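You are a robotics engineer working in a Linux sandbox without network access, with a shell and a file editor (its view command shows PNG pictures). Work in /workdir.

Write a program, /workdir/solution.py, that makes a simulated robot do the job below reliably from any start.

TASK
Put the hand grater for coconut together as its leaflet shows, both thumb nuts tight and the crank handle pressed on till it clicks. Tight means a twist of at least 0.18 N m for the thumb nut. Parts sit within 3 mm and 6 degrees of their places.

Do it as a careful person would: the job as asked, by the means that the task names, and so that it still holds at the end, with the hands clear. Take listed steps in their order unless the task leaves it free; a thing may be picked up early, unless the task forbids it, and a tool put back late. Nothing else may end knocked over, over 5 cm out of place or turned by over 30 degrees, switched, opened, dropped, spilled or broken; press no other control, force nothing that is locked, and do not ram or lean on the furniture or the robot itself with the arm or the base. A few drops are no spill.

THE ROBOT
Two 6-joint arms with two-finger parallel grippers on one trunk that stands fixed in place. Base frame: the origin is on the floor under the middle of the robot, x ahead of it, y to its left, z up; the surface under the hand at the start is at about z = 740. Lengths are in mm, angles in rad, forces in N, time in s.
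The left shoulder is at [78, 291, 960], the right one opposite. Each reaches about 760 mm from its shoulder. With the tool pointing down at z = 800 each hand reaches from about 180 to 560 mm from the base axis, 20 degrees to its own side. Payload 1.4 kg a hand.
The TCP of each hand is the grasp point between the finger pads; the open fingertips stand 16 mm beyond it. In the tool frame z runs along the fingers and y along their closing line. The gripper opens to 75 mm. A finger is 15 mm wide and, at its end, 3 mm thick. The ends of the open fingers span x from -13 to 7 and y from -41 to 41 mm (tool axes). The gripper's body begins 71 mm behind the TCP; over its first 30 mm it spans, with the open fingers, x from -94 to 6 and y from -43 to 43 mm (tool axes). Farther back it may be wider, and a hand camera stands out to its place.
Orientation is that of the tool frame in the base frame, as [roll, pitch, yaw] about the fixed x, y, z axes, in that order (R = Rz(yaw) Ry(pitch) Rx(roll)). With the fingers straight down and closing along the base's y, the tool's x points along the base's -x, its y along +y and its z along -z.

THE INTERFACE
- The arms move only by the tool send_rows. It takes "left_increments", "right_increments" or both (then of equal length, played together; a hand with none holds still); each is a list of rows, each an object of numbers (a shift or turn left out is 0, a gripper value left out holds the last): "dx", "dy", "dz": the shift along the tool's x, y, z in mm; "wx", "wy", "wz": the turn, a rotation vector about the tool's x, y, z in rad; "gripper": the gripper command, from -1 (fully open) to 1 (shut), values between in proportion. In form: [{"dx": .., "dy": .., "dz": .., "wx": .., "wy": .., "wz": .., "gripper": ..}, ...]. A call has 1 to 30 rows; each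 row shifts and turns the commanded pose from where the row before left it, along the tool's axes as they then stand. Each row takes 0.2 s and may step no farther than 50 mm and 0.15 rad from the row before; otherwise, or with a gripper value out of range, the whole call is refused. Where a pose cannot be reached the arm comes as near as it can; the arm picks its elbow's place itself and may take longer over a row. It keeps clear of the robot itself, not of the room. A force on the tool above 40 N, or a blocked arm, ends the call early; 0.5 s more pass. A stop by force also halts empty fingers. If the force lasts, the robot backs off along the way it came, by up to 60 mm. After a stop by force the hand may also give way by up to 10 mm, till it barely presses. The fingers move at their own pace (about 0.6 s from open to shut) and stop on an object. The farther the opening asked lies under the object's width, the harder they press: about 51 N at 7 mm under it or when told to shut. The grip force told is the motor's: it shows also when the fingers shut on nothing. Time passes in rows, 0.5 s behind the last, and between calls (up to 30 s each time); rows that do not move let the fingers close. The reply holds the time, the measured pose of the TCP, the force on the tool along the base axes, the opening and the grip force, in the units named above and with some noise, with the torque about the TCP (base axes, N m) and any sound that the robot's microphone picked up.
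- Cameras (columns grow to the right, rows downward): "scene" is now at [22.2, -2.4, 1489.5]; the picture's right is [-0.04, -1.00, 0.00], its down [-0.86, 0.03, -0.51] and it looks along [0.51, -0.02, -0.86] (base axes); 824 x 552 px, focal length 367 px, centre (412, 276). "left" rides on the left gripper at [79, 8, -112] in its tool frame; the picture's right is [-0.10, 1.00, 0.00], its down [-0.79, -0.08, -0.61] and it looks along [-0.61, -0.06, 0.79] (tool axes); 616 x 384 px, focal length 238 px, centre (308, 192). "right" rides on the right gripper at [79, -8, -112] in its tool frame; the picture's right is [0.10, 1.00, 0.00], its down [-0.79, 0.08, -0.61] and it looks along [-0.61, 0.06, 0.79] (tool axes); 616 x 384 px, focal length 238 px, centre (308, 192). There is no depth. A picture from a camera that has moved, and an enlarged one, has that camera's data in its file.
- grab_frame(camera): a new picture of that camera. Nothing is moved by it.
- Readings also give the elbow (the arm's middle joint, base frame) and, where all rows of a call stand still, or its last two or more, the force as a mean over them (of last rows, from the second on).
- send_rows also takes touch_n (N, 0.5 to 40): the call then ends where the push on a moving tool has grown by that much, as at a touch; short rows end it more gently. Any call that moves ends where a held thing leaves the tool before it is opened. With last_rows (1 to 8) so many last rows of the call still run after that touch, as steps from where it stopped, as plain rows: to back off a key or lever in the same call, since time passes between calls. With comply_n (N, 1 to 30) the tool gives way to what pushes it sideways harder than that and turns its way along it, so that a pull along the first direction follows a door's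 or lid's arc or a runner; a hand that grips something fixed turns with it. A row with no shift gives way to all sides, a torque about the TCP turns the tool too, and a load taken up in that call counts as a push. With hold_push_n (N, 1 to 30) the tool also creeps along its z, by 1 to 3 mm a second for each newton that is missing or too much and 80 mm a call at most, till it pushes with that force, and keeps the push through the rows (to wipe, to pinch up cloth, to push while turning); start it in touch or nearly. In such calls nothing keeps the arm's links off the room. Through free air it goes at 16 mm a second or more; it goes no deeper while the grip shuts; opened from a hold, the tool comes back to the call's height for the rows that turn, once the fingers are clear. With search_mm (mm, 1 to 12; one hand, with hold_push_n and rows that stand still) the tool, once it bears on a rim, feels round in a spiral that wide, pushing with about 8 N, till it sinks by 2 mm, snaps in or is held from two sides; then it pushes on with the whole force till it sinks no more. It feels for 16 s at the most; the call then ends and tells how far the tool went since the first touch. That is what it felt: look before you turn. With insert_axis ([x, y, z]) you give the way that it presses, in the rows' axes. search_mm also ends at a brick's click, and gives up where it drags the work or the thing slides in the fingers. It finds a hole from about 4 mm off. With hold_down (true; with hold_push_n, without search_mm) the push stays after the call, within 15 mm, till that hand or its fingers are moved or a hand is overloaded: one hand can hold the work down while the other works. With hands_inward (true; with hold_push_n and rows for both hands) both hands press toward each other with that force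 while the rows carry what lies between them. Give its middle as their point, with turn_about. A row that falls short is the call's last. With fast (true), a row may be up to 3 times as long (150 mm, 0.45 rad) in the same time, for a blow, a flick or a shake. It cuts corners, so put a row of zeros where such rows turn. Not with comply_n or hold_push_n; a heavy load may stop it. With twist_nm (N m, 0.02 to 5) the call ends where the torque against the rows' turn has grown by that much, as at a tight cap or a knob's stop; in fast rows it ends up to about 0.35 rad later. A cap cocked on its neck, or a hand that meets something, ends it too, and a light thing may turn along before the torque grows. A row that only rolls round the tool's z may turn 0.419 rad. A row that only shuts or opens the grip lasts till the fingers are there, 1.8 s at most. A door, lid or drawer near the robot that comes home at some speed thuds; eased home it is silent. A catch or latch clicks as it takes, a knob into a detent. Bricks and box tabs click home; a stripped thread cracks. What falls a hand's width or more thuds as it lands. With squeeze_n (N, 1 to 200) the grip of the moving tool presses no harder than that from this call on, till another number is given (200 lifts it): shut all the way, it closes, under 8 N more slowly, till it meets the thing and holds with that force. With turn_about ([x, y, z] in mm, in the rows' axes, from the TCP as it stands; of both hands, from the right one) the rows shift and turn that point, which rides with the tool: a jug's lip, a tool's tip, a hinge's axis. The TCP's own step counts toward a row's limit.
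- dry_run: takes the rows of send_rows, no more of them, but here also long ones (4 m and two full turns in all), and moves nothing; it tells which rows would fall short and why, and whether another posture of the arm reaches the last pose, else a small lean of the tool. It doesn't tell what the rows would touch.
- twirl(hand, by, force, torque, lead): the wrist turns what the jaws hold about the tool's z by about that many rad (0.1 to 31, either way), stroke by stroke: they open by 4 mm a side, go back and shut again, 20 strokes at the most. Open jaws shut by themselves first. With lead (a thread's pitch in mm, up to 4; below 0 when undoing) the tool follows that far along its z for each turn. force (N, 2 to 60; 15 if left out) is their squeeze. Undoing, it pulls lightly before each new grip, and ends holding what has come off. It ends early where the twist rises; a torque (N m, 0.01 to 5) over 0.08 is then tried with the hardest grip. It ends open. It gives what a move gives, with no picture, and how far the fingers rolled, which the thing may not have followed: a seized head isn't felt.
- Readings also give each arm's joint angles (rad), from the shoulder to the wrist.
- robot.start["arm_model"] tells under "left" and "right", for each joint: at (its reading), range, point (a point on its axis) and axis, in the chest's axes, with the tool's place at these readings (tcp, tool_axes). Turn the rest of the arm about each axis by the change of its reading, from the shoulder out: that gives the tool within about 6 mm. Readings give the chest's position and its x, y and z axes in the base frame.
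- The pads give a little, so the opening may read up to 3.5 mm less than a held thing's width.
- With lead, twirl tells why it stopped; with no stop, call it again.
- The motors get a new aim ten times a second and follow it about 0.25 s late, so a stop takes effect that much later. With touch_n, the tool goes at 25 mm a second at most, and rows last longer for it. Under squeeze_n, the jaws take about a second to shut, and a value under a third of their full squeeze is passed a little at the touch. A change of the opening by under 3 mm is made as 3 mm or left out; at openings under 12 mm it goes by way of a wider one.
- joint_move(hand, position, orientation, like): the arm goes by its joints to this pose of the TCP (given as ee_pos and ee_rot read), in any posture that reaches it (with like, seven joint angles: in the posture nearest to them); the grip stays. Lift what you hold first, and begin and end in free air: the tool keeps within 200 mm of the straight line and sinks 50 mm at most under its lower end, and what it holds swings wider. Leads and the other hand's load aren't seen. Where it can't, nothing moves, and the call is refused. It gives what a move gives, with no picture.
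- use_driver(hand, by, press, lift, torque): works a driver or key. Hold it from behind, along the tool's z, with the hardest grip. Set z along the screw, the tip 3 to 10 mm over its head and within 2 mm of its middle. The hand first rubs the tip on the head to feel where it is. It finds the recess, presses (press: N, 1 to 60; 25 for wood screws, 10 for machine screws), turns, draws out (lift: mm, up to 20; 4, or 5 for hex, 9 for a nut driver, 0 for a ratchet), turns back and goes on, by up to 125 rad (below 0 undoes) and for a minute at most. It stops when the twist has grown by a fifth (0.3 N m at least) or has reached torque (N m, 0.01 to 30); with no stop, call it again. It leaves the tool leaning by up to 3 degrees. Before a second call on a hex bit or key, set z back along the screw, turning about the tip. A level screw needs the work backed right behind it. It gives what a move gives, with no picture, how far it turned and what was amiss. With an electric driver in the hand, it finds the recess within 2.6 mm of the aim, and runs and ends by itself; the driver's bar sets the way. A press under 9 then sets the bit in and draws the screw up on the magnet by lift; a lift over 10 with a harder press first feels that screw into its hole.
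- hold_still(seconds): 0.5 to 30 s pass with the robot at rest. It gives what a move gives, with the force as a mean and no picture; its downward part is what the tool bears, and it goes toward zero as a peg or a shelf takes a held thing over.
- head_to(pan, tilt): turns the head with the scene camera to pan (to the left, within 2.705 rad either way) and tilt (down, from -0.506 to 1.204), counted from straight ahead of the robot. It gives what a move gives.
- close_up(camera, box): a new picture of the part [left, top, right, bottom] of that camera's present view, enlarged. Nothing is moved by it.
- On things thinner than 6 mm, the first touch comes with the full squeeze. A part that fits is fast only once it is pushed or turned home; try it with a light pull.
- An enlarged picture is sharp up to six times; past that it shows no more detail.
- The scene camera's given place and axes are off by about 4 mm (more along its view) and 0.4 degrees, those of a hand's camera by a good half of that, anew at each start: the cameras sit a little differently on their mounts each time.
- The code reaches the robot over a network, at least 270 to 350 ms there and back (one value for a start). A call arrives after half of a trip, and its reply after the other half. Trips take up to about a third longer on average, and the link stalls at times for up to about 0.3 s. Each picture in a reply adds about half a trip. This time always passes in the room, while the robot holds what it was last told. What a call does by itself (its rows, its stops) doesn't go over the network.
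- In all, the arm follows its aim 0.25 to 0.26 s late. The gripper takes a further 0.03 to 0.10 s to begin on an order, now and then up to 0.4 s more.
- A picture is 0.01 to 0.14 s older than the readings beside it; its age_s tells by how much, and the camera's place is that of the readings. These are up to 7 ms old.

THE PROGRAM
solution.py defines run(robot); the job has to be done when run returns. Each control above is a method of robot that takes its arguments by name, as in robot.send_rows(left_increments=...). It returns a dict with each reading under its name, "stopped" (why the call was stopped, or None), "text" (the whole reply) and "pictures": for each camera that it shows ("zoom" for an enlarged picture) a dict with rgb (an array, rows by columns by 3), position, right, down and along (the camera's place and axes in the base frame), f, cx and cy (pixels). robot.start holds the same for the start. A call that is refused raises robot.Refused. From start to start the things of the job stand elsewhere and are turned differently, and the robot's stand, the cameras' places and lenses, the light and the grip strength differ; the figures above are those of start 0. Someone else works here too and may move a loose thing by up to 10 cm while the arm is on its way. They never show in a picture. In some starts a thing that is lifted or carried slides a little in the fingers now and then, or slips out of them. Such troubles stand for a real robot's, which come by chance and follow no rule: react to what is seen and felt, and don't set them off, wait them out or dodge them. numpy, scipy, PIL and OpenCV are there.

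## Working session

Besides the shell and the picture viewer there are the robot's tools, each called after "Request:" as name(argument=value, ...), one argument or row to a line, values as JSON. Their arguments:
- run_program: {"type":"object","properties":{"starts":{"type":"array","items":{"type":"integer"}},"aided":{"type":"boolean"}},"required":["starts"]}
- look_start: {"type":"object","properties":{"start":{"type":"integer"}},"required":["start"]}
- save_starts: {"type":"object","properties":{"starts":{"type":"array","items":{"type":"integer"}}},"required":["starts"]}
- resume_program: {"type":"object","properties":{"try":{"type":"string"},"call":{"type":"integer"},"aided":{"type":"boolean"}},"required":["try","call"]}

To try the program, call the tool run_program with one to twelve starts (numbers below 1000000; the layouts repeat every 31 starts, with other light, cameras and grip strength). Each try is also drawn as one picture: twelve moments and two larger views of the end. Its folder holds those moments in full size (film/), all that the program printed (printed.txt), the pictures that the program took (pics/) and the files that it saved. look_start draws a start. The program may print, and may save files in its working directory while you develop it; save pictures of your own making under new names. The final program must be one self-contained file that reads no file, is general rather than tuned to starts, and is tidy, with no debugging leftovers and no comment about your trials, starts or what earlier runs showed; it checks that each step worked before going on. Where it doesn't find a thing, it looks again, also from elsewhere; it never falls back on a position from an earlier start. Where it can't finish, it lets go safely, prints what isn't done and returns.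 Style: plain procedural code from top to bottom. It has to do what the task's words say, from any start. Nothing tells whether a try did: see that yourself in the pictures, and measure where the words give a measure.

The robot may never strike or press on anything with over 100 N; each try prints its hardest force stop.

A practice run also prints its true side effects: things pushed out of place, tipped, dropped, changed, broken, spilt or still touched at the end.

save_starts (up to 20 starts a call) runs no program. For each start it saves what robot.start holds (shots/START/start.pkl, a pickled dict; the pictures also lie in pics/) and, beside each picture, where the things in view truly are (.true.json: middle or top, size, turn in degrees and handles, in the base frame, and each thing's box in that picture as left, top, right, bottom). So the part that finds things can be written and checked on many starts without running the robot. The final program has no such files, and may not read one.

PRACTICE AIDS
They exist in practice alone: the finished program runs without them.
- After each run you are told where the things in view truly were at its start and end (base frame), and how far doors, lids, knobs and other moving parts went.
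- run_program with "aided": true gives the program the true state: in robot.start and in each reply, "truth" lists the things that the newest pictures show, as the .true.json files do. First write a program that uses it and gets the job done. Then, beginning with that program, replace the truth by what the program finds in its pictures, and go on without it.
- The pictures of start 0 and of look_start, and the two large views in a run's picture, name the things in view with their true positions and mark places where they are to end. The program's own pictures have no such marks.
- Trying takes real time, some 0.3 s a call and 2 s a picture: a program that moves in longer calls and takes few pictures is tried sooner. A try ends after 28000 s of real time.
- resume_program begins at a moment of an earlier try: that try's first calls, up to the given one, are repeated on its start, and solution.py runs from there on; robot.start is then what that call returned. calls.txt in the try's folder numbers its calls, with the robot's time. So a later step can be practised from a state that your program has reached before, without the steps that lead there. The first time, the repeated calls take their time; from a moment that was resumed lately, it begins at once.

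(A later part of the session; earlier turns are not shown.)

```bash
cd /workdir; cat src/m8a_tow.py src/m9_run.py
```

```text
# ---------------------------------------------------------------- drawing the frame nearer
#
# The thumb nuts are hard to fit with the arm stretched, so a frame that stands far off is slid into easy reach.

EASY_REACH, LIFT = 475., 8.


def farthest_stud(shift):
    studs = apply(where('frame'), [(60, 55, 0), (-60, -55, 0)]) + shift
    return np.min([norm((studs - ARM_BASE[hand][:3, 3])[:, :2], axis=1) for hand in HANDS], 0).max()


def corridor(shift):
    """The cells that the frame comes near when it is slid by that much."""
    corners = apply(where('frame'), SHAPES['frame'].solids[0].corners)
    return footprint(Bag(corners=np.r_[corners, corners + shift]), np.eye(4), 2)


def tow_grip(shift, skip):
    """The best hand and grip to slide the frame by that much, or None. The named parts will be out of the way."""
    take = where('frame') @ np.array([grip.T for grip in GRIPS['frame']])
    load = [name for name, part in now.parts.items() if part.on == 'frame']
    pull, best = unit(shift) * (10 + 2 * len(load)) + UP * LIFT, None
    things, others = obstacles(skip), obstacles([*skip, *load, 'frame'])
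    for hand in HANDS:
        bent = np.abs([wind_up(inv(ARM_BASE[hand]) @ shifted(take, shift * s), pull) for s in (0, 1)]).max((0, 2))
        costs = (take_costs(hand, take) + strain(hand, [take, shifted(take, shift)], pull) + strain(hand, pick_poses(shifted(take, shift)))
                 + np.where(bent < .4, (bent / .2) ** 2, np.inf)
                 + (np.cross(take[:, :3, 3] - where('frame')[:3, 3], unit(shift))[:, 2] / 60) ** 2)
        for k in np.argsort(costs)[:8]:
            if costs[k] < (best.cost if best else np.inf):
                grip = GRIPS['frame'][k]
                cost = costs[k] + crowding(pick_poses(take[k])[:3], grip.opening, things)
                cost += crowding([shifted(take[k], shift * s + UP * dz) for s in (.3, .6, 1) for dz in (0, -12)], grip.opening, others)
                if cost < (best.cost if best else np.inf):
                    best = Bag(hand=hand, grip=grip, cost=cost, shift=shift, force=pull @ unit(shift))
    return best


def hemmed_in(name):
    """Whether no good grip reaches a loose part once the hopper is on."""
    grips, things = GRIPS[kind_of(name)], obstacles() + [(SHAPES['hopper'], where('frame') @ pose((0, 0, 128)))]
    take = where(name) @ np.array([grip.T for grip in grips])
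    costs = np.min([take_costs(hand, take) for hand in HANDS], 0)
    return not any(costs[g] + crowding(pick_poses(take[g])[:3], grips[g].opening, things) < 1.8 for g in np.argsort(costs)[:40])


def after_tow(shift, loose):
    """With the frame slid by that much: whether the crank can be pressed on, and which of the loose parts are hemmed in."""
    frame = now.parts['frame']
    sides, home = [crank_side()] if now.parts['roller'].on == 'frame' else HALF_TURNS, frame.pose
    frame.pose = shifted(home, shift)
    fits = any(crank_cost(S) < np.inf for S in sides)
    hemmed = [name for name in loose if fits and gap(where(name), where('frame'))[0] < 280 and hemmed_in(name)]
    frame.pose = home
    return fits, [name for name in hemmed if not hemmed_in(name)]


def tow_plan():
    """Where to slide the frame, how, and which parts are in its way; or None if it is best left where it is."""
    def stretch(shift):
        return max(farthest_stud(shift) - EASY_REACH, 0) / 20

    loose = {name: footprint(part.shape, where(name)) for name, part in now.parts.items() if part.on == 'table' and name != 'frame'}
    free, here, choices = now.table & (now.ground <= TABLE), corridor(0), []
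    for x, y in product(range(-240, 1, 15), range(-210, 211, 15)):
        shift = np.array([x, y, 0.])
        cost = 1 + stretch(shift) + norm(shift) / 150
        if cost < stretch(0) and free[corridor(shift) & ~here].all():
            way = corridor(shift) & ~here
            blockers = [name for name, cells in loose.items() if (cells & way).any()]
            choices.append((cost + 1.2 * len(blockers), shift, blockers))
    choices, tries = sorted((choice for choice in choices if choice[0] < stretch(0)), key=lambda choice: choice[0]), 0
    while choices and tries < 40:
        (_, shift, blockers), tries = choices.pop(0), tries + 1
        plan = tow_grip(shift, blockers)
        fits, hemmed = after_tow(shift, [name for name in loose if name not in blockers]) if plan else (False, [])
        if fits:
            plan.blockers = blockers + hemmed
            stuck = {name for name in plan.blockers if not set_down_plan(name, spots(name, corridor(shift)))}
            if not stuck:
                return plan
            choices = [choice for choice in choices if not stuck & set(choice[2])]
    return None


def tow(hand, grip, shift, force):
    """Pinch a wall and pull, as hard as it takes and a little upward, till the frame has come that far."""
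    reach_for(hand, 'frame', grip)
    now.failed.pop()
    set_grip(hand, 0, squeeze_n=200)
    if abs(opening_of(hand) - grip.width) > 4:
        raise Trouble('the fingers did not close well on the frame')
    start, frame, most = tool(hand), now.parts['frame'], force + 7
    home, force = frame.pose, force - 6
    for _ in range(24):
        come = (tool(hand)[:3, 3] - start[:3, 3]) * (1, 1, 0)
        if (shift - come) @ unit(shift) < 8:
            break
        step = unit(shift - come) * min(20, norm(shift - come))
        pull = unit(step) * force + UP * LIFT
        blocked = play(hand, straight(hand, order_for(hand, shifted(start, come + step), pull), 12.), ends_by='blocked')
        moved = (tool(hand)[:3, 3] - start[:3, 3]) * (1, 1, 0) - come
        say('tow', come + moved, force, err(hand, shifted(start, come + moved)), truth_of('grater frame'))
        force += np.clip(.12 * (step - moved) @ unit(step), -2, 2)
        frame.pose = shifted(home, come + moved)
        now.way_back[hand] = backed(shifted(start, come + moved), AHEAD)
        doubt_more('frame', flat_spread(where('frame'), 2, .02))
        if blocked or force > most:
            break
    slide(hand, axes(*start[:3, :3].T, tool(hand)[:3, 3]), step=15.)
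    set_grip(hand, grip.opening)
    slide(hand, now.way_back.pop(hand), step=12.)
    must_see(hand, 'frame')


def draw_near():
    """Slide the frame nearer if that is worth it. After a few tries it stays where it is."""
    while now.towing < 4 and (plan := tow_plan()):
        say('TOW', plan.hand, plan.shift, plan.blockers, untwist(plan.grip.T), round(plan.cost, 1), farthest_stud(0), farthest_stud(plan.shift))
        now.towing += .3 if plan.blockers else 1
        if plan.blockers:
            move_aside(plan.blockers[0], corridor(plan.shift))
        else:
            tow(plan.hand, plan.grip, plan.shift, plan.force)


def fit_block(name):
    if not np.isfinite(put_costs(GRIPS['block'], block_goals(), HANDS)).any():
        draw_near()
    seat(name, block_goals)


def fit_hopper(name):
    if now.parts[name].on == 'table':
        draw_near()
    seat(name, hopper_goals, .5, 3.)
# ---------------------------------------------------------------- after a trouble

def put_back(hand):
    """Lower what a hand holds, in whatever pose, to where it was picked up."""
    name = held_by(hand)
    approach(hand, shifted(now.picked_at[hand], UP * 35))
    ease(hand, shifted(now.picked_at[hand], UP * 2), step=6., shake=.5)
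    now.grip[hand] = Bag(width=opening_of(hand))
    let_go(hand, 'table')
    now.lost.add(name)


def draw_back(hand):
    """Bring a hand out of wherever it is, and see whether and how it still holds its part."""
    name = held_by(hand)
    if name:
        call('hold_still', seconds=.8)
        doubt_more(name, grip_spread(relative(name), 3, .08))
        now.lost.discard(name)
        if opening_of(hand) < EMPTY:
            note(name, 'table', where(name), spread(1, .01))
            now.sag[hand] = now.bare_sag[hand]
            now.lost.add(name)
    if hand in now.way_back:
        if not held_by(hand):
            slide(hand, tool(hand))
            set_grip(hand, opening_of(hand) + 14)
        slide(hand, now.way_back.pop(hand), step=12.)
    if held_by(hand) and not look(hand, name):
        put_back(hand)


def find_frame(places):
    """Look for a frame that has been moved; what is on it has gone along."""
    riders = {name: now.parts.pop(name) for name in list(now.parts) if now.parts[name].on == 'frame'}
    before = now.parts.pop('frame')
    try:
        for hand, T in places:
            look_from(hand, T)
            look(hand)
            if spot(now.view, 'frame', OUTLINES['frame']):
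                for rider in riders.values():
                    rider.pose = HALF_TURNS[int(where('frame')[:3, 0] @ before.pose[:3, 0] < 0)] @ rider.pose
                return
    finally:
        now.parts = {'frame': before, **riders, **now.parts}
    raise Trouble('the frame cannot be found')


def find_again(name):
    """Look for a lost part from high up: first where it was, then all around."""
    near = where(name)[:3, 3]
    in_air = now.parts[name].on == 'table' and apply(where(name), now.parts[name].shape.corners)[:, 2].min() > TABLE + 6
    places = sorted(viewpoints(), key=lambda place: -seen_well(*place, near) + norm(place[1][:3, 3] - near) / 1000)
    for hand, T in places[:0 if in_air else 2 if now.parts[name].on == 'table' else 5]:
        look_from(hand, T)
        if look(hand, name):
            return
    if name == 'frame':
        return find_frame(places[:6])
    del now.parts[name]
    survey(near=near)


def recover():
    for hand in HANDS:
        draw_back(hand)
    while now.lost:
        find_again(now.lost.pop())
    survey()


def persist(step, name):
    """Do a step; after a trouble, learn anew how things stand and try again."""
    for tries in range(6):
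        try:
            if tries:
                recover()
            return step(name)
        except Trouble as why:
            print(f'{name}: {why}')
            say('TROUBLE', name, why)
    raise Trouble(f'the {name} could not be fitted')


def finish():
    """Set down what is still held, and take the hands away."""
    for hand in HANDS:
        try:
            draw_back(hand)
            if held_by(hand):
                plan = set_down_plan(held_by(hand), spots(held_by(hand)))
                if plan:
                    put_down(hand, plan.goal)
            park(hand)
        except Trouble as why:
            print(why)


# ---------------------------------------------------------------- the job

def find_parts(_):
    first = [(hand, viewpoint(hand, *place)) for hand in HANDS for place in ((25, 0, 0), (30, 1, 95), (25, 1, -95), (-20, 1, 0))]
    map_table(survey(first))


STEPS = [('parts', find_parts),
         ('pan', fit_pan),
         ('block 1', fit_block),
         ('block 2', fit_block),
         ('roller', lambda name: seat(name, roller_goals)),
         ('hopper', fit_hopper),
         ('nut 1', fit_nut),
         ('nut 2', fit_nut),
         ('crank', fit_crank),
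         ('pusher', lambda name: seat(name, pusher_goals))]


def run(robot):
    begin(robot)
    to_do = list(STEPS)
    try:
        while to_do:
            name, step = to_do[0]
            persist(step, name)
            say('DONE', name)
            to_do.pop(0)
    except Trouble as why:
        print(why)
    finish()
    print('Not done: ' + ', '.join(name for name, _ in to_do) if to_do else 'The grater is put together.')
```

```bash
cd /workdir; cat src/m7_handle.py src/m6_plan.py
```

```text
# ---------------------------------------------------------------- picking up and letting go

EMPTY = 1.  # shut fingers read less than this opening


def park(hand):
    """Draw a hand back to its own side."""
    side = 1 if hand == 'left' else -1
    goal = ARM_BASE[hand] @ chain([side * .9, -.1, 1.75, 1.4, 0, 0])
    if gap(tool(hand), goal)[0] > 60:
        travel(hand, goal)


def clear_of(name, T, width):
    """How far back from the tool pose T, at which they hold a part, the fingers are clear of it."""
    body = [(now.parts[name].shape, where(name))]
    return next((back for back in range(20, 60, 4) if hand_room(backed(T, back), max(width - 4, 0), body) > 8), 60)


def reach_for(hand, name, grip):
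    """Bring the open fingers round a part; before they come near it, look and correct till they are in line."""
    def ahead(back):
        return backed(where(name) @ grip.T, back)

    mouth = clear_of(name, ahead(0), grip.width)
    park(other(hand))
    if hover(hand, ahead(max(AHEAD, mouth + 10)), grip.opening):
        must_see(hand, name)
    now.failed.append((hand, ahead(0)))
    approach(hand, ahead(max(AHEAD, mouth + 10)), grip.opening)
    must_see(hand, name)
    for _ in range(4):
        ease_in_air(hand, ahead(mouth))
        must_see(hand, name)
        off = untwist(inv(tool(hand)) @ ahead(mouth))
        say('reach', mouth, off[:3], off[3:] / DEG)
        if abs(off[1]) < (grip.opening - grip.width) / 6 and norm(off[:3]) < 6:
            break
    ease(hand, ahead(0), step=12., shake=.6)


def pick(hand, name, grip):
    reach_for(hand, name, grip)
    T = twist(untwist(inv(tool(hand)) @ where(name) @ grip.T) * (1, 0, 1, 0, 1, 0)) @ inv(grip.T)
    set_grip(hand, 0, squeeze_n=200)
    if not max(grip.width - 4.5, EMPTY) < opening_of(hand) < grip.width + 3:
        raise Trouble(f'the fingers did not close well on the {name}')
    now.grip[hand], now.picked_at[hand], now.bare_sag[hand] = grip, tool(hand), Bag(**vars(now.sag[hand]))
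    note(name, hand, T, grip_spread(T, 1.5, .035))
    under_platform = off_platform(apply(where(name), now.parts[name].shape.dots) + UP * 35).min() < 6
    now.way_back[hand] = shifted(tool(hand), (90, 0, 12) if under_platform else UP * 35)
    if under_platform:
        slide(hand, shifted(tool(hand), UP * 12), step=8.)
    slide(hand, now.way_back[hand], step=15.)
    must_see(hand, name)
    now.failed.pop()


def let_go(hand, on):
    """Stop pushing, open the fingers and draw back; the part is then noted on the table or the frame."""
    name, T = held_by(hand), tool(hand)
    note(name, on, inv(where(on)) @ where(name), spread(1.5, .03))
    back = clear_of(name, T, now.grip[hand].width)
    now.way_back[hand] = backed(T, back if back > 34 and joint_room(hand, backed(T, back)) > .02 else 34)
    slide(hand, T)
    set_grip(hand, now.grip[hand].width + 10)
    now.sag[hand] = now.bare_sag[hand]
    slide(hand, now.way_back.pop(hand), step=10.)


def aim(hand, goal, shift=0):
    """The tool's pose that brings its part to the goal, which is told on the frame or the table."""
    return shifted(where(goal.on) @ goal.pose, shift) @ inv(relative(held_by(hand)))


def miss(name, goal):
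    """Where a part is, in the axes of its goal's carrier: its shift from the goal and its turn."""
    T = inv(where(goal.on)) @ where(name)
    return T[:3, 3] - goal.pose[:3, 3], rotvec(T[:3, :3] @ goal.pose[:3, :3].T)


def put_down(hand, goal):
    """Set the held part down on the table."""
    name = held_by(hand)
    approach(hand, aim(hand, goal, goal.above))
    look(hand, name)
    ease_in_air(hand, aim(hand, goal, UP * 8), step=12.)
    look(hand, name)
    ease(hand, aim(hand, goal), -UP * 2.5, step=6.)
    look(hand, name)
    let_go(hand, 'table')
    T = shifted(goal.pose, (where(name)[:3, 3] - goal.pose[:3, 3]) * (1, 1, 0))
    note(name, 'table', T, flat_spread(T, 60, .3))
    absorb(slope(lambda: inv(tool(hand)) @ where(name), [hand, name]), inv(spread(2.5, .04)), np.zeros(6))


def move(name, plan):
    """Take a part to another place on the table."""
    say('MOVE', name, plan.hand, round(plan.cost, 2), untwist(plan.grip.T), level(plan.goal.T))
    if held_by(plan.hand) != name:
        pick(plan.hand, name, plan.grip)
    put_down(plan.hand, plan.goal)
    must_see(plan.hand, name)


def move_aside(name, keep_clear):
    plan = set_down_plan(name, spots(name, keep_clear))
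    if not plan:
        raise Trouble(f'there is no other place for the {name}')
    move(name, plan)


def cells_near(P, mm):
    return norm(CELL_MIDDLES[..., :2] - P[:2], axis=-1) < mm


def make_way(name, goals):
    """Where no plan is found: move a part that is in the way, or else allow the hand nearer to the clutter."""
    for blocker in [n for n, part in now.parts.items() if part.on == 'table' and n not in (name, 'frame')]:
        part = now.parts.pop(blocker)
        helps = choose(name, goals()) or relay(name, goals())
        now.parts[blocker] = part
        if helps:
            return move_aside(blocker, cells_near(where(blocker)[:3, 3], 70) | cells_near(where(name)[:3, 3], 130))
    near = cells_near(where(name)[:3, 3], 130) | cells_near(where('frame')[:3, 3], 230)
    now.ground = np.where(near, cv2.erode(now.ground, np.ones((3, 3))), now.ground)


def fetch(name, goals):
    """Have a part in hand for one of the goals. Where no grip suits both ends, set it down elsewhere first."""
    for _ in range(5):
        plan = choose(name, goals())
        if plan:
            say('PLAN', name, plan.hand, round(plan.cost, 2), untwist(plan.grip.T), untwist(plan.goal.pose))
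            if held_by(plan.hand) != name:
                pick(plan.hand, name, plan.grip)
            return plan
        usual = OUTLINES[kind_of(name)][0]
        plan = relay(name, goals(), usual) or lies_as(name) is not usual and (relay(name, goals()) or turn_up(name))
        if plan:
            move(name, plan)
        else:
            make_way(name, goals)
    raise Trouble(f'no grip takes the {name} to its place')


# ---------------------------------------------------------------- putting a part into a fit

def toward(goal):
    return where(goal.on)[:3, :3] @ goal.way


def left_to_go(name, goal):
    return -miss(name, goal)[0] @ goal.way


def mouth_of(name, goal):
    """How far before its goal a part begins to come near what is there."""
    things = [(now.parts[n].shape, where(n)) for n in now.parts if n == 'frame' or now.parts[n].on == 'frame']
    T = where(goal.on) @ goal.pose
    return next((back for back in np.arange(goal.far, 0, -1.)
                 if room_for(now.parts[name].shape, shifted(T, -toward(goal) * back), things, 8.) < 6), 0)


def line_up(hand, goal, back, mm, deg):
    """Hold the part that far before its goal, and look and correct till it is in line."""
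    name = held_by(hand)
    for tries in range(7):
        ease_in_air(hand, aim(hand, goal, -toward(goal) * back), step=15.)
        must_see(hand, name, goal.on)
        off, turned = miss(name, goal)
        say('line up', off, turned / DEG)
        if max(norm(np.cross(off, goal.way)) / mm, norm(turned) / (deg * DEG)) < 1 + .15 * tries:
            break


def advance(hand, goal, back, push):
    """Ease the part on till it is that far before its goal, pushing so hard. Tells by how much it fell short."""
    name = held_by(hand)
    ease(hand, aim(hand, goal, -toward(goal) * back), toward(goal) * push, step=8.)
    doubt_more(name, grip_spread(relative(name), .3, .012))
    must_see(hand, name, goal.on)
    say('advance', back, push, miss(name, goal)[0], miss(name, goal)[1] / DEG)
    return left_to_go(name, goal) - back


def stir(hand, goal):
    """Press a part that has caught lightly on, and feel round for the way in. Friction makes the spiral narrower."""
    way = toward(goal)
    T = aim(hand, goal, way * (2 - left_to_go(held_by(hand), goal)))
    across = unit(np.cross(way, (1, 1, 1)))
    play(hand, [order_for(hand, shifted(T, rot(way * .66 * k) @ across * (3.5 + .18 * k)), way) for k in range(29)])


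def work_in(hand, goal, back, pushes, near):
    """Bring the part that far before its goal, with these pushes in turn. Tells whether it got there."""
    for tries, push in enumerate(pushes):
        if tries == 1:
            stir(hand, goal)
        short = advance(hand, goal, back, push)
        if short < -3.5 - 3 * bool(back) or norm(np.cross(miss(held_by(hand), goal)[0], goal.way)) > 6:
            return False
        if short < near:
            return True
    return False


def peek(hand, goal):
    """A wide part hides its place, so look at that from one side first."""
    places = [shifted(aim(hand, goal, goal.above) @ pose((0, side, 0)), UP * 20) for side in (130, -130)]
    for T in sorted(places, key=lambda T: gap(T, tool(hand))[0]):
        T = arm_errors(hand)[0] @ chain(within_reach(hand, T))
        if min(hand_room(T, 75, obstacles()), room_for(SHAPES['hopper'], T @ relative('hopper'), obstacles())) > 12:
            travel(hand, T)
            must_see(hand, 'hopper', 'frame')
            if fitted('frame'):
                return
    now.lost.add('frame')
    raise Trouble(f'the {hand} camera does not find the frame')


def put_in(hand, goal, mm, deg, pushes=(1.5, 3, 5, 8), near=1.2):
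    """Carry the held part to a fit and put it in.

    Where it catches, draw it back and line it up anew, also a little nearer or farther: the camera judges that worst.
    """
    name = held_by(hand)
    if name == 'hopper':
        peek(hand, goal)
    approach(hand, aim(hand, goal, goal.above))
    ease_in_air(hand, aim(hand, goal, goal.above))
    must_see(hand, name, goal.on)
    mouth = mouth_of(name, goal)
    sight = goal.pose[:3, 3] - (inv(where(goal.on)) @ camera(hand))[:3, 3]
    farther = unit(sight - goal.way * (sight @ goal.way))
    say('mouth', mouth)
    for aside in (0, 1.5, -1.5, 0, 3, -3):
        mark = Bag(**{**vars(goal), 'pose': shifted(goal.pose, farther * aside)})
        line_up(hand, mark, mouth, mm, deg)
        if (all(work_in(hand, mark, back, (0, 1, 2.5), 3) for back in np.arange(mouth - 11, 4, -25))
                and work_in(hand, mark, 0, pushes, near)):
            return
        slide(hand, shifted(tool(hand), toward(goal) * (left_to_go(name, goal) - mouth - 2)), step=10.)
    raise Trouble(f'the {name} does not go in')
# ---------------------------------------------------------------- choosing hands and grips

def grips_at(point, closing, width, opening, tilts=range(-60, 61, 10), down=(0, 0, -1), cost=0., beyond=0., aside=2., fits=True):
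    """Grips that close on a point of a part along a line, either way round, tilted about that line.

    A grip that does not fit is only good for moving the part about on the table.
    """
    found = []
    for y in (np.array(closing, float), -np.array(closing, float)):
        for tilt in tilts:
            z = rot(y * tilt * DEG) @ down
            found.append(Bag(T=axes(np.cross(y, z), y, z, point) @ pose((aside, 0, -beyond)), width=width, opening=opening,
                             cost=cost + (tilt / 60) ** 2, fits=fits))
    return found


def spins(axis, step):
    return [pose(w=np.array(axis) * a * DEG) for a in range(0, 360, step)]


def spun(grips, turns):
    return [Bag(**{**vars(grip), 'T': S @ grip.T}) for S in turns for grip in grips]


HALF_TURNS = spins(UP, 180)
GRIPS = dict(
    pan=spun(sum([grips_at((x, 63.7, 29), (0, 1, 0), 2.6, 16, tilts=range(-40, 41, 10), cost=abs(x) / 80) for x in (0, 22, -22)]
                 + [grips_at((46.7, y, 27), (1, 0, 0), 2.6, 16, cost=.5) for y in (0, 46, -46)], []), HALF_TURNS),
    block=spun(grips_at((0, 14, 33), (1, 0, 0), 23, 42)
               + grips_at((0, 12, 11), (1, 0, 0), 23, 42, (-50, -40, 40, 50), UP, 2., fits=False)
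               + grips_at((-10, 0, 24), (0, 1, 0), 40, 58, (-90, -50, -40, 40, 50, 90), cost=1., beyond=8, fits=False)
               + grips_at((0, 12, 24), (1, 0, 0), 23, 42, (-90, 90), fits=False), HALF_TURNS)
    + grips_at((0, 0, 26), (0, 1, 0), 40, 58, cost=1., aside=5.5, fits=False),
    roller=spun(grips_at((2, 0, 0), (0, 1, 0), 46, 70, tilts=range(-45, 46, 15)), spins((1, 0, 0), 15)),
    hopper=grips_at((0, 0, 36), (0, 1, 0), 56, 75) + grips_at((0, 0, 36), (1, 0, 0), 66, 75, cost=.3),
    nut=spun(grips_at((0, 0, 21), (0, 1, 0), 26, 42, tilts=range(-45, 46, 15)), spins(UP, 15)[:12])
    + grips_at((0, 0, 21), (0, 1, 0), 26, 42, range(-80, 81, 10), cost=1., beyond=10, aside=1., fits=False)
    + spun(grips_at((0, 0, 5), (0, 1, 0), 15.6, 32, (-50, 50), UP, 1., 13, 1., False), spins(UP, 30)[:6]),
    crank=sum([grips_at((21.7, 0, -28), (1, 0, 0), 6.6, 26, range(-40, 41, 10), (0, s, 0), beyond=7)
               + grips_at((50, 0, -55), (0, 0, 1), 20.4, 40, range(-45, 46, 15), (0, s, 0), 1., 10, fits=False) for s in (1, -1)], []),
    pusher=spun(grips_at((0, 0, 73), (0, 1, 0), 30, 54, tilts=range(-60, 61, 15)), spins(UP, 15)[:12])
    + spun(grips_at((0, 0, 73), (0, 1, 0), 30, 54, (-85, 85), fits=False), spins(UP, 90)[:2]),
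    frame=spun(sum([grips_at((60, y, 112), (1, 0, 0), 16, 36) for y in (-50, 50)], []), HALF_TURNS))
AHEAD = 45.


def backed(T, d):
    return T @ pose((0, 0, -d))


def pick_poses(T):
    """The poses that a pick with the tool at T goes through."""
    return [T, backed(T, AHEAD / 2), backed(T, AHEAD), shifted(T, UP * 35)]


def strain(hand, stacks, push=None):
    """A cost for how near the joints come to their limits in these poses; endless if too near."""
    room = np.min([joint_room(hand, T, push) for T in stacks], 0)
    return np.where(room > .04, 1.5 * np.exp(-np.abs(room) / .12), np.inf)


def crowding(poses, opening, things):
    """A cost for how near the gripper comes to things in these poses; endless if too near."""
    least = np.inf
    for T in poses:
        least = min(least, hand_room(T, opening, things))
        if least < 1.5:
            return np.inf
    return 1.5 * np.exp(-least / 3)


def put_poses(goal, grip):
    T = goal.T @ grip.T
    return [T, shifted(T, goal.above / 2), backed(T, 30)]


def take_costs(hand, take):
    """What it costs in strain and lean to pick with the tool at each of a stack of poses."""
    corners = apply(take, np.array([(x, s * y, z) for s in (1, -1) for x, y, z in (
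        (109., 29, -96), (109, 29, -139), (-98, 34, -215), (-97, 46, -61), (12, 46, -61))]))
    room = np.minimum(corners[..., 2] - TABLE, off_platform(corners)).min(-1)
    return np.where(room < 2, np.inf, strain(hand, pick_poses(take)) + 1 + take[..., 2, 2] + 2 * np.exp(-np.abs(room) / 12))


def put_costs(grips, goals, hands):
    """What it costs in strain and lean to put a part down: for each hand, goal and grip."""
    put = np.array([goal.T for goal in goals])[:, None] @ np.array([grip.T for grip in grips])
    above = np.array([goal.above for goal in goals])[:, None]
    costs = np.array([strain(hand, [put, shifted(put, above), backed(put, 30)]) for hand in hands])
    if goals[0].push:
        costs += [strain(hand, [put], -unit(above) * goals[0].push) for hand in hands]
    own = [grip.cost if grip.fits or goals[0].on == 'table' else np.inf for grip in grips]
    return costs + 1 + put[..., 2, 2] + own + np.array([[goal.cost] for goal in goals])


def choose(name, goals, start=None, patience=300):
    """The best hand, grip and goal to take a part from its pose, or from start, to one of the goals, or None."""
    hands, grips, things, best = HANDS, GRIPS[kind_of(name)], obstacles([name]), None
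    at_start, checks, holder = {}, 0, now.parts[name].on
    if not goals:
        return None
    if holder in HANDS and start is None:
        hands, grips, at_start = [holder], [Bag(**{**vars(now.grip[holder]), 'T': inv(relative(name))})], {0: 0}
    start = where(name) if start is None else start
    take = start @ np.array([grip.T for grip in grips])
    costs = put_costs(grips, goals, hands) + (0 if at_start else np.array([take_costs(hand, take) for hand in hands])[:, None])
    for hand, T in now.failed:
        if hand in hands:
            costs[hands.index(hand)] += [.8 * (gap(T, S) @ np.array([1, 100]) < 50) for S in take]
    for index in np.argsort(costs, axis=None):
        h, k, g = np.unravel_index(index, costs.shape)
        if costs[h, k, g] >= (best.cost - .15 if best else np.inf) or checks > patience:
            break
        if g not in at_start:
            at_start[g] = crowding(pick_poses(take[g])[:3], grips[g].opening, things + [(now.parts[name].shape, start)])
        cost = costs[h, k, g] + at_start[g]
        if cost < (best.cost if best else np.inf):
            checks += 1
            cost += crowding(put_poses(goals[k], grips[g]), grips[g].width + 10, things)
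            if cost < (best.cost if best else np.inf):
                best = Bag(hand=hands[h], grip=grips[g], goal=goals[k], cost=cost)
    return best


def goal_on(on, T, above, cost=0., push=0.):
    """A place for a part on the frame or the table, and where it is brought first, in that carrier's axes."""
    S = where(on)
    return Bag(on=on, pose=T, T=S @ T, above=S[:3, :3] @ above, way=-unit(np.array(above, float)), far=norm(above),
               cost=cost, push=push)


def footprint(body, T, grow=0):
    """The cells under a body at T."""
    cells = np.zeros(CELLS, np.uint8)
    corners = (apply(T, body.corners)[:, 1::-1] - CORNER[::-1]) / CELL - .5
    cv2.fillConvexPoly(cells, cv2.convexHull(np.int32(corners * 16)), 1, shift=4)
    return cv2.dilate(cells, np.ones((2 * grow + 1,) * 2)) > 0


def elbow_room(things, keep_clear):
    """For each cell, how far off the table's edge, the clutter, the things and the cells to keep clear are."""
    free = (now.ground <= TABLE) & ~np.any([footprint(*thing) for thing in things] + [~now.table | keep_clear], 0)
    return cv2.distanceTransform(np.uint8(free), cv2.DIST_L2, 5) * CELL


def lies_as(name):
    """The way of lying that is nearest to how a part lies, or lay before it was picked up."""
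    on = now.parts[name].on
    T = now.picked_at[on] @ relative(name) if on in HANDS else where(name)
    return max(OUTLINES[kind_of(name)], key=lambda sort: rot(sort.rest)[2] @ T[2, :3])


def spots(name, keep_clear=False, sort=None):
    """Places on the table for a part, off the cells to keep clear."""
    body, sort, found = now.parts[name].shape, sort or lies_as(name), []
    room = elbow_room(obstacles([name]), keep_clear)
    start, middle = resting(kind_of(name), sort), apply(where(name), sort.core) * (1, 1, 0)
    places = np.stack(np.meshgrid(np.arange(200, 700, 20), np.arange(-700, 701, 20), [0]), -1).reshape(-1, 3)
    places = places[(room[cell_of(places)] > 20) & (np.hypot(places[:, 0] - 60, np.abs(places[:, 1]) - 300) < 560)]
    for turn in spins(UP, 20):
        least = room[cell_of(apply(turn @ start, body.dots[::3]) + places[:, None])].min(1)
        found += [goal_on('table', shifted(turn @ start, p), UP * 30, 4 * np.exp(-free / 20) + norm(p - middle) / 500)
                  for p, free in zip(places, least) if free > 0]
    return found


def set_down_plan(name, places):
    """The best plan to set a part down on one of the cheapest places, or a few others, at which it has room."""
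    places, things = sorted(places, key=lambda place: place.cost), obstacles([name])
    return choose(name, [place for place in places[:150] + places[150::1 + len(places) // 150]
                         if room_for(now.parts[name].shape, shifted(place.T, UP * 12), things, 10.) > 7])


def relay(name, goals, sort=None):
    """A plan that sets a part down where it can be taken anew for one of the goals, or None."""
    grips, things = GRIPS[kind_of(name)], obstacles([name])
    G, places = np.array([grip.T for grip in grips]), goals and spots(name, sort=sort)
    if not places:
        return None
    S, ends = min(places, key=lambda place: place.cost).T, put_costs(grips, goals, HANDS)
    for g in np.flatnonzero(np.isfinite(ends.min((0, 1)))):
        if apply(S @ G[g], gripper_shape(grips[g].opening).corners)[:, 2].min() < TABLE + 1.5:
            ends[:, :, g] = np.inf
    for h, g in zip(*np.nonzero(np.isfinite(ends.min(1)))):
        k = ends[h, :, g].argmin()
        ends[h, :, g] += crowding(put_poses(goals[k], grips[g]), grips[g].width + 10, things)
    ends = ends.min(1)
    useful = np.argsort(ends.min(0))[:24]
    take = np.array([place.T for place in places])[:, None] @ G[useful]
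    again = np.min([take_costs(hand, take) + ends[h, useful] for h, hand in enumerate(HANDS)], (0, 2))
    for place, cost in zip(places, again):
        place.cost += cost
    places = [place for place in places if place.cost < np.inf]
    for _ in range(12):
        plan = set_down_plan(name, places)
        if not plan or choose(name, goals, start=plan.goal.T):
            return plan
        places = [place for place in places if gap(place.T, plan.goal.T) @ np.array([1, 80]) > 60]
    return None


def turn_up(name):
    """A plan that lays a tipped part down so that it can be set upright from there, or None."""
    first, *tipped = OUTLINES[kind_of(name)]
    upright = sorted(spots(name, sort=first), key=lambda place: place.cost)[:600:8]
    plan = next(filter(None, (relay(name, upright, sort) for sort in tipped[:2])), None)
    return plan or where(name)[2, 2] < -.9 and set_down_plan(name, spots(name, sort=tipped[:2][-1]))
```

```bash
cd /workdir; cat src/m5_motion.py src/m4_vision.py
```

```text
# ---------------------------------------------------------------- keeping clear

CELL, CORNER, CELLS = 10., np.array([0., -900.]), (100, 180)
CELL_MIDDLES = np.dstack([*(CORNER[:, None, None] + CELL * (np.indices(CELLS) + .5)), np.full(CELLS, TABLE)])
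PLATFORM = box(-200, 165, -455, 455, 798, 863)


def cell_of(P):
    index = np.clip((P[..., :2] - CORNER) // CELL, 0, np.array(CELLS) - 1).astype(int)
    return index[..., 0], index[..., 1]


def other(hand):
    return HANDS[1 - HANDS.index(hand)]


def held_by(hand):
    return next((name for name, part in now.parts.items() if part.on == hand), None)


def obstacles(skip=()):
    """The parts that stand about, as shapes with their poses."""
    return [(part.shape, where(name)) for name, part in now.parts.items() if name not in skip and part.on not in HANDS]


def off_platform(P):
    return (P @ PLATFORM.normals.T - PLATFORM.offsets).max(-1)


def room_over_clutter(P):
    """How far points stay over the table, the other things on it and the robot's own platform."""
    return min((P[:, 2] - now.ground[cell_of(P)]).min(), off_platform(P).min())


def room_for(body, T, things, far=25.):
    """How much room, up to far, a body at T has to the things and to what lies below."""
    P = apply(T, body.dots)
    room, low, high = min(far, room_over_clutter(P)), P.min(0) - far, P.max(0) + far
    for thing, S in things:
        Q = apply(S, thing.dots)
        Q = Q[((Q > low) & (Q < high)).all(1)]
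        if len(Q) and room > 0:
            room = min(room, clearance(body.solids, apply(inv(T), Q), room).min(),
                       clearance(thing.solids, apply(inv(S), P), room).min())
    return room


def hand_room(T, opening, things):
    return room_for(gripper_shape(round(opening / 2) * 2), T, things)


# ---------------------------------------------------------------- moving
#
# The program keeps the joint angles that each arm was last ordered to. The joints are springs, so an order
# beyond a touch gives a known push. They also stick, so a fine move ends with a small shake that dies away.

SHAKE = np.outer([0, 1.35, -1.15, .95, -.75, .55, -.35, .15, 0], [.6, 1, -1, 1, 1, 1]) * DEG


def call(name, **args):
    try:
        reply = getattr(now.robot, name)(**args)
    except now.robot.Refused as why:
        raise Trouble(f'{name} was refused: {why}')
    if 'left_ee_pos' in reply:
        now.reply, now.read = reply, {hand: read_pose(reply, hand) for hand in HANDS}
        now.heard += str(reply.get('heard', ''))
    return reply


def opening_of(hand):
    return now.reply[hand + '_gripper_width']


def grip_value(opening):
    return float(np.clip(1 - opening / 37.6, -1, 1))


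def as_row(T):
    return dict(zip(('dx', 'dy', 'dz', 'wx', 'wy', 'wz'), map(float, untwist(T))))


def order_for(hand, T, push=None):
    """The order that brings the tool truly to T, where it pushes with that force."""
    base, errors = arm_errors(hand)
    T = inv(base) @ T
    return joints(T) - errors - now.sag[hand].by + (0 if push is None else wind_up(T, push))


def paced(orders, step=40., turn=.13):
    """Evenly paced orders along a line of them, without its first."""
    poses = [chain(q) for q in orders]
    cost = np.cumsum([0] + [max(d / step, a / turn) + 1e-9 for d, a in map(gap, poses, poses[1:])])
    marks = np.linspace(0, cost[-1], int(cost[-1]) + 2)[1:]
    return list(np.transpose([np.interp(marks, cost, column) for column in np.transpose(orders)]))


def straight(hand, order, step):
    """Orders that take the tool from the last order to a new one on a straight line."""
    A, B = chain(now.order[hand]), chain(order)
    way = untwist(inv(A) @ B)
    return paced([now.order[hand]] + [joints(A @ twist(way * s)) for s in (.25, .5, .75)] + [order], step)


def play(hand, orders, opening=None, ends_by=None, grip_row=0, **options):
    """Send a row for each order, or more for a long step. Tells whether that was ended by the kind of stop that is expected."""
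    orders = [now.order[hand]] + [np.clip(q, JOINT_LOW + .008, JOINT_HIGH - .008) for q in orders]
    orders = [q for pair in zip(orders, orders[1:]) for q in paced(pair, 48., .145)]
    for first in range(0, len(orders), 30):
        line = [now.order[hand]] + orders[first:first + 30]
        rows = [as_row(inv(chain(a)) @ chain(b)) for a, b in zip(line, line[1:])]
        if opening is not None and 0 <= grip_row - first < 30:
            rows[grip_row - first]['gripper'] = grip_value(opening)
        reply = call('send_rows', **{hand + '_increments': rows}, **options)
        now.order[hand] = line[-1]
        if reply['stopped'] or 'out of reach' in reply['text']:
            now.order[hand] = read_joints(hand)
            if ends_by and ends_by in (reply['stopped'] or ''):
                return True
            raise Trouble(f"the {hand} arm stopped: {reply['stopped'] or 'out of reach'}")
    return False


def slide(hand, T, push=None, step=25.):
    play(hand, straight(hand, order_for(hand, T, push), step))


def ease(hand, T, push=None, step=25., shake=1.):
    """Go straight to a true pose and shake the joints' friction out there."""
    order = order_for(hand, T, push)
    play(hand, straight(hand, order, step)[:-1] + list(order + SHAKE * shake))


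def ease_in_air(hand, T, step=25.):
    """As ease, where nothing is touched: what the joints then lack of their order is their sag."""
    ease(hand, T, step=step)
    sag, order = now.sag[hand], now.order[hand]
    sag.by = sag.by + (read_joints(hand) - order - sag.by) * min(1, .5 + 1.5 * norm(order - sag.at))
    sag.at = order


def set_grip(hand, opening, **options):
    call('send_rows', **{hand + '_increments': [{'gripper': grip_value(opening)}]}, **options)
    if opening == 0 or abs(opening_of(hand) - opening) > 3:
        call('hold_still', seconds=.5)


def within_reach(hand, T):
    """True joint angles that come near a pose and stay off their limits."""
    base, errors = arm_errors(hand)
    true = joints(inv(base) @ T)
    true[2] = max(true[2], least_bend(hand, true[0]))
    return np.clip(true, JOINT_LOW + np.maximum(errors, 0) + .03, JOINT_HIGH + np.minimum(errors, 0) - .03)


def route(hand, goal, opening):
    """Legs of true poses from here to the goal that keep clear of everything: direct, or over the top."""
    base, things, load, start = arm_errors(hand)[0], obstacles(), held_by(hand), tool(hand)

    def room(T):
        free = hand_room(T, opening, things)
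        return min(free, room_for(now.parts[load].shape, T @ relative(load), things)) if load else free

    ends = [(T[:3, 3], room(T)) for T in (start, goal)]
    first, last = joints(inv(base) @ start), joints(inv(base) @ goal)
    top = max(start[2, 3], goal[2, 3])
    ways = [(None, 0)] + [(top + h, back) for h in (0, 30, 60, 100, 150, 200) for back in (0, 70, 150)]
    for widening, (height, inward) in product((.15, .04), ways):
        stops = [first, last]
        if height is not None:
            for T in (start, goal):
                toward = unit((base[:3, 3] - T[:3, 3]) * (1, 1, 0))
                stops.insert(-1, within_reach(hand, shifted(T, UP * (height - T[2, 3]) + toward * inward)))
        legs = [[base @ chain(q) for q in np.linspace(a, b, int(np.abs(b - a).max() / .04) + 2)]
                for a, b in zip(stops, stops[1:]) if np.abs(b - a).max() > 1e-3]
        if all(room(T) >= min(20, *[free - 2 + widening * norm(T[:3, 3] - p) for p, free in ends]) for leg in legs for T in leg):
            return legs
    raise Trouble(f'no free way for the {hand} hand')


def travel(hand, goal, opening=None):
    """Take the hand to a true pose along a free way, and open it meanwhile if told."""
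    orders = [now.order[hand]]
    for leg in route(hand, goal, max(opening or 0, opening_of(hand))):
        orders += paced([orders[-1]] + [order_for(hand, T) for T in leg[1:]])
        orders.append(orders[-1])
    now.way_back.pop(hand, None)
    play(hand, orders[1:] or orders, opening, grip_row=0 if (opening or 0) > opening_of(hand) else max(len(orders) - 5, len(orders) // 2 - 1))


def approach(hand, T, opening=None):
    """Travel to a pose from which the hand goes on in a straight line, and to which it comes back after a trouble."""
    travel(hand, T, opening)
    now.way_back[hand] = T


def hover(hand, T, opening=None):
    """Take the hand to a place well over a pose, if there is one; from there it sees whether anything has moved."""
    high = arm_errors(hand)[0] @ chain(within_reach(hand, shifted(T, UP * 70)))
    if high[2, 3] > T[2, 3] + 25 and hand_room(high, opening or opening_of(hand), obstacles()) > 20:
        travel(hand, high, opening)
        return True
    return False


# ---------------------------------------------------------------- looking

def photo(hand, P=None):
    """A view from a hand camera, enlarged round the points P if they leave room for that."""
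    if P is not None:
        wide = now.lens[hand]
        size = wide.centre * 2
        u = project(wide, apply(inv(camera(hand)), P))
        low, high = np.clip(u.min(0) - 18, 0, size), np.clip(u.max(0) + 18, 0, size * (1, .78))
        half = size / 2 * max(.33, ((high - low) / size).max())
        if half[0] < .4 * size[0]:
            middle = np.clip((low + high) / 2, half, size - half)
            box_px = [int(v) for v in np.r_[middle - half, middle + half]]
            return as_view(hand, call('close_up', camera=hand, box=box_px)['pictures']['zoom'])
    return as_view(hand, call('grab_frame', camera=hand)['pictures'][hand])


def leeway(name):
    """How a part may have shifted unnoticed."""
    on = now.parts[name].on
    if on == 'table':
        return [flat_spread(where(name), 4, .06)]
    return [grip_spread(relative(name), 1.5, .04), grip_spread(relative(name), 5, .15)] if on in HANDS else [spread(2.5, .03)]


def fitted(name):
    return bool(now.fits.get(name) and now.fits[name].good)


def was_seen(name):
    """Whether the last look found a part. The hopper, once it is over the frame, hides it and stands for it."""
    return fitted(name) or name == 'frame' and fitted('hopper') and now.parts['hopper'].on != 'table'


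def look(hand, *names, at=None):
    """Measure the named parts, and the others in view with them. Tells whether all named ones were found."""
    if at is None and names:
        at = np.concatenate([apply(where(n), now.parts[n].shape.corners) for n in names])
    view = photo(hand, at)
    order = sorted(now.parts, key=lambda n: (n != 'frame', -np.ptp(now.parts[n].shape.corners, axis=0).prod()))
    if held_by(hand):
        doubt_more(held_by(hand), grip_spread(relative(held_by(hand)), .15, .004))
    now.fits = {n: measure(view, n, leeway(n) if n in names else ()) for n in order if now.parts[n].on != other(hand)}
    now.view = view
    return all(map(was_seen, names))


def must_see(hand, *names, at=None):
    if not look(hand, *names, at=at):
        now.lost |= {n for n in names if not was_seen(n)}
        raise Trouble(f"the {hand} camera does not find the {' and '.join(now.lost)}")
# ---------------------------------------------------------------- measuring a part in a picture

FINEST = dict(nut=1.7, pusher=1.4)  # pixels a mm at which knurled and rounded edges still look plain


def project(view, P):
    return P[..., :2] / np.maximum(P[..., 2:], 1) * view.f + view.centre


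def paint_maps(rgb):
    """For each paint, the pixels that may show it."""
    r, g, b = np.moveaxis(np.log(cv2.GaussianBlur(rgb.astype(np.float32), (0, 0), .9) + 6), 2, 0)
    rosy, warm, light = r + b - 2 * g, r - b, (r + g + b) / 3
    plain = np.abs(rosy) < .26
    red, brass = (rosy > .22) & (r - g > .35), (rosy < -.24) & (warm > .75)
    black = np.where(light < 3.6, ~red & ~brass, (warm < .42) & plain & (light < 4.45))
    return np.array([red, brass, black, (warm < .42) & plain & (light > 3.7), (warm > .26) & plain & (light > 3.3)])


def as_view(hand, picture):
    """A picture made ready for measuring: log brightness, log colour, and the gripper that hides part of it."""
    fade(hand)
    g = np.log(cv2.GaussianBlur(picture['rgb'].astype(np.float32), (0, 0), .7) + 18)
    return Bag(hand=hand, rgb=picture['rgb'], f=picture['f'], centre=np.array([picture['cx'], picture['cy']]) - .5,
               image=np.dstack([g.mean(2), 1.6 * (g[..., 0] - g[..., 1]), 1.2 * (g[..., 2] - g[..., 1])]), edges=None,
               paints=paint_maps(picture['rgb']), joints=read_joints(hand),
               gripper=(finger_solids(now.reply[hand + '_gripper_width']), inv(mount(hand)), 1.5))


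def shrunk(view, scale):
    if scale >= 1:
        return view
    rgb = cv2.resize(view.rgb, None, fx=scale, fy=scale, interpolation=cv2.INTER_AREA)
    return as_view(view.hand, dict(rgb=rgb, f=view.f * scale, cx=(view.centre[0] + .5) * scale, cy=(view.centre[1] + .5) * scale))


def pixels(maps, layer, u):
    u = np.round(u).astype(int)
    return maps[layer, u[..., 1].clip(0, maps.shape[1] - 1), u[..., 0].clip(0, maps.shape[2] - 1)]


def edge_maps(view):
    """For eight directions, how clear an edge runs across that direction at each pixel."""
    if view.edges is None:
        gx, gy = [cv2.Sobel(view.image, cv2.CV_32F, a, 1 - a) / 4 for a in (1, 0)]
        xx, xy, yy = np.sum(gx * gx, 2), np.sum(gx * gy, 2), np.sum(gy * gy, 2)
        g = [np.sqrt(np.maximum(xx * c * c + 2 * xy * c * s + yy * s * s, 0))
             for c, s in np.float32([(np.cos(a), np.sin(a)) for a in np.arange(8) * np.pi / 8])]
        g = [np.maximum(g[k] - 1.5 * g[k - 4], 0) for k in range(8)]
        view.edges = np.array([cv2.GaussianBlur(cv2.dilate(e / (e + .1), np.ones((2, 2))), (0, 0), 1.1) for e in g])
    return view.edges


def edge_points(view, body, T, covers, spacing=4.):
    """The edges of a body at T (camera axes) that show: points in its axes, pixels and outward normals."""
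    eye = inv(T)[:3, 3]
    f1, f2 = np.sum((eye - body.p) * body.n1, 1) > 0, np.sum((eye - body.p) * body.n2, 1) > 0
    i = np.flatnonzero((f1 != f2) | (body.sharp & f1))
    sight = unit(eye - body.p[i])
    corner, out = unit(body.n1[i] + body.n2[i]), unit(np.cross(body.t[i], sight))
    out *= np.where(np.sum(out * corner, 1) < 0, -1, 1)[:, None]
    rim = (f1 != f2)[i] & ~body.hollow[i]
    P = body.p[i] + body.bevel[i, None] * (
        np.where(rim[:, None], out, corner) - corner / np.maximum(np.sum(corner * body.n1[i], 1), .3)[:, None])
    C = apply(T, P)
    u = project(view, C)
    run = (project(view, C + .1 * body.t[i] @ T[:3, :3].T) - u) * 10
    good = ((C[:, 2] > 20) & (u > 3).all(1) & (u < np.array(view.rgb.shape[1::-1]) - 4).all(1)
            & (np.abs(np.sum(sight * body.t[i], 1)) < .97))
    length = norm(run, axis=1) * body.length[i] * good
    k = np.flatnonzero(np.diff(np.floor(np.cumsum(length) / max(spacing, length.sum() / 900)), prepend=0) > 0)
    k = k[~hidden(body.solids, body.p[i[k]], eye, -.15)]
    for solids, S, margin in covers:
        k = k[~hidden(solids, apply(inv(S), C[k]), inv(S)[:3, 3], margin)]
    n = unit(run[k, ::-1] * (1, -1))
    n *= np.where(np.sum(n * (project(view, C[k] + .1 * out[k] @ T[:3, :3].T) - u[k]), 1) < 0, -1, 1)[:, None]
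    g = np.c_[n, -np.sum(n * C[k, :2], 1) / C[k, 2]] * (view.f / C[k, 2:]) @ T[:3, :3]
    return Bag(P=P[k], u=u[k], n=n, rim=rim[k], paint=body.paint[i[k]], slope=np.c_[g, np.cross(P[k], g)])


def edges_near(view, points, reach):
    """Offsets and strengths of the clearest edges along each point's normal."""
    steps = np.arange(-reach - 2, reach + 3)[None, :, None] * points.n[:, None] + points.u[:, None]
    along = points.n[:, None, ::-1] * (1, -1)
    line = sum(cv2.remap(view.image, np.float32(steps + k * along), None, cv2.INTER_LINEAR, borderMode=cv2.BORDER_REPLICATE)
               for k in range(-2, 3)) / 5
    g = norm(line[:, 2:] - line[:, :-2], axis=2)
    # An edge's strength is a ratio of brightness, but its place is where the plain brightness is steepest.
    steep = g * np.exp((line[:, 2:, 0] + line[:, :-2, 0]) / 2)
    a, b, c = steep[:, :-2], steep[:, 1:-1], steep[:, 2:]
    peak = np.where((b > a) & (b >= c), g[:, 1:-1], 0)
    offset = np.arange(-reach, reach + 1) + np.clip(.5 * (a - c) / np.minimum(a - 2 * b + c, -1e-6), -.5, .5)
    best = np.argsort(-peak, 1)[:, :4]
    peak = np.take_along_axis(peak, best, 1)
    return np.take_along_axis(offset, best, 1), peak ** 2 / (peak ** 2 + .06 ** 2)


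def edge_score(view, u, n):
    """How well sets of pixels u lie on edges that have the normals n."""
    return pixels(edge_maps(view), np.round(np.arctan2(n[:, 1], n[:, 0]) * 8 / np.pi).astype(int) % 8, u).mean(-1)


def refine(view, body, T, expected, doubt, covers):
    """Draw the body from T onto the picture's edges. It is expected at a pose with that covariance."""
    for reach, blur in ((7, 2.4), (4, 1.2), (3, .8)):
        points = edge_points(view, body, T, covers)
        if len(points.u) < 12:
            return None
        offset, strength = edges_near(view, points, reach)
        J, prior, d = points.slope, untwist(inv(T) @ expected), np.zeros(6)
        for width in blur * np.linspace(1.6, 1, 5):
            w = strength * np.exp(-.5 * ((offset - (J @ d)[:, None]) / width) ** 2)
            w /= w.sum(1, keepdims=True) + .15
            weight, pull = .3 / width ** 2 * (J.T * w.sum(1)) @ J, .3 / width ** 2 * J.T @ (w * offset).sum(1)
            d = prior + doubt @ np.linalg.solve(np.eye(6) + weight @ doubt, pull - weight @ prior)
        T = T @ twist(d)
    # Neighbouring points share the model's faults, so many of them tell no more than a few.
    trust = min(1, 70 / len(w)) / (1 + (.25 * view.f / np.median(apply(T, points.P)[:, 2])) ** 2)
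    weight, pull = trust * weight, trust * (pull - weight @ d + weight @ untwist(inv(expected) @ T))
    strained = np.linalg.solve(np.eye(6) + weight @ doubt, pull)
    quality, surprise = w.sum(1).mean(), np.sqrt(strained @ doubt @ strained)
    painted = pixels(view.paints, points.paint, points.u - (2 + view.f / 250) * points.n).mean()
    return Bag(T=T, view=view, points=points, weight=weight, pull=pull, count=len(w), quality=quality, surprise=surprise,
               painted=painted, good=quality > .58 and painted > .25 and surprise < 5.5)


def match(view, body, expected, doubt, covers):
    """Find a body near its expected pose: a coarse search over the ways in which it is most in doubt, then refine."""
    points = edge_points(view, body, expected, covers)
    if len(points.u) < 12:
        return None
    root = np.linalg.cholesky(doubt)
    _, pace, ways = np.linalg.svd(points.slope @ root / np.sqrt(len(points.u)), full_matrices=False)
    starts = [np.zeros(6)]
    if pace[0] > 1:
        step = 1.3
        while np.prod(2 * np.floor(3 * pace / step) + 1) > 9000:
            step *= 1.1
        z = np.stack(np.meshgrid(*[np.arange(-k, k + 1) * step / s for s, k in zip(pace, np.floor(3 * pace / step))]), -1)
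        z = z.reshape(-1, 6)
        z = z[norm(z, axis=1) < 3.6]
        shifts = z @ ways @ root.T
        few = slice(None, None, 1 + len(points.u) // 160)
        moved = np.einsum('kij,nj->kni', Rotation.from_rotvec(shifts[:, 3:]).as_matrix(), points.P[few]) + shifts[:, None, :3]
        score = edge_score(view, project(view, apply(expected, moved)), points.n[few]) * (1 - .01 * np.sum(z * z, 1))
        starts = []
        while len(starts) < 3 and score.max() > 0:
            best = score.argmax()
            starts.append(shifts[best])
            score[(norm((z - z[best]) * pace, axis=1) < 2.5 * step) | (score < .75 * score[best])] = 0
    fits = [refine(view, body, expected @ twist(d), expected, doubt, covers) for d in starts]
    return max(filter(None, fits), key=lambda fit: fit.quality - .004 * fit.surprise ** 2, default=None)


def covers_in(view, name=None):
    """What may hide a part: the gripper and the other parts."""
    back = inv(camera(view.hand))
    return [view.gripper] + [(part.shape.solids, back @ where(n), .3) for n, part in now.parts.items() if n != name]


def measure(view, name, leeway=()):
    """Measure a part in a view and, if it is found there, take the measure in.

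    Where it does not fit well, it may have shifted: each of the doubts in leeway is then tried in turn.
    """
    hand, part = view.hand, now.parts[name]

    def in_camera():
        return inv(camera(hand)) @ where(name)

    expected = in_camera()
    corners = apply(expected, part.shape.corners)
    u = project(view, corners)
    if corners[:, 2].max() < 30 or (u.max(0) < 0).any() or (u.min(0) > view.rgb.shape[1::-1]).any():
        return None
    view = shrunk(view, FINEST.get(kind_of(name), np.inf) * norm(expected[:3, 3]) / view.f)
    H, covers = slope(in_camera, [hand, name, part.on]), covers_in(view, name)
    if np.sqrt(np.diag(H @ now.P @ H.T)[:3].sum()) > .4 * np.ptp(part.shape.corners, axis=0).max():
        return None
    slack = spread(.25, .35 / np.ptp(part.shape.corners, axis=0).max())
    fit, added = None, 0
    for more in (0, *leeway):
        if fit and fit.good and fit.quality > .68:
            break
        new = match(view, part.shape, expected, H @ now.P @ H.T + slack + more, covers)
        if new and (not fit or (new.good, new.quality) > (fit.good, fit.quality + .04)):
            fit, added = new, more
    if fit and fit.good:
        doubt_more(name, added)
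        loosen = inv(np.eye(6) + fit.weight @ slack)
        absorb(H, loosen @ fit.weight, loosen @ fit.pull)
    return fit
```

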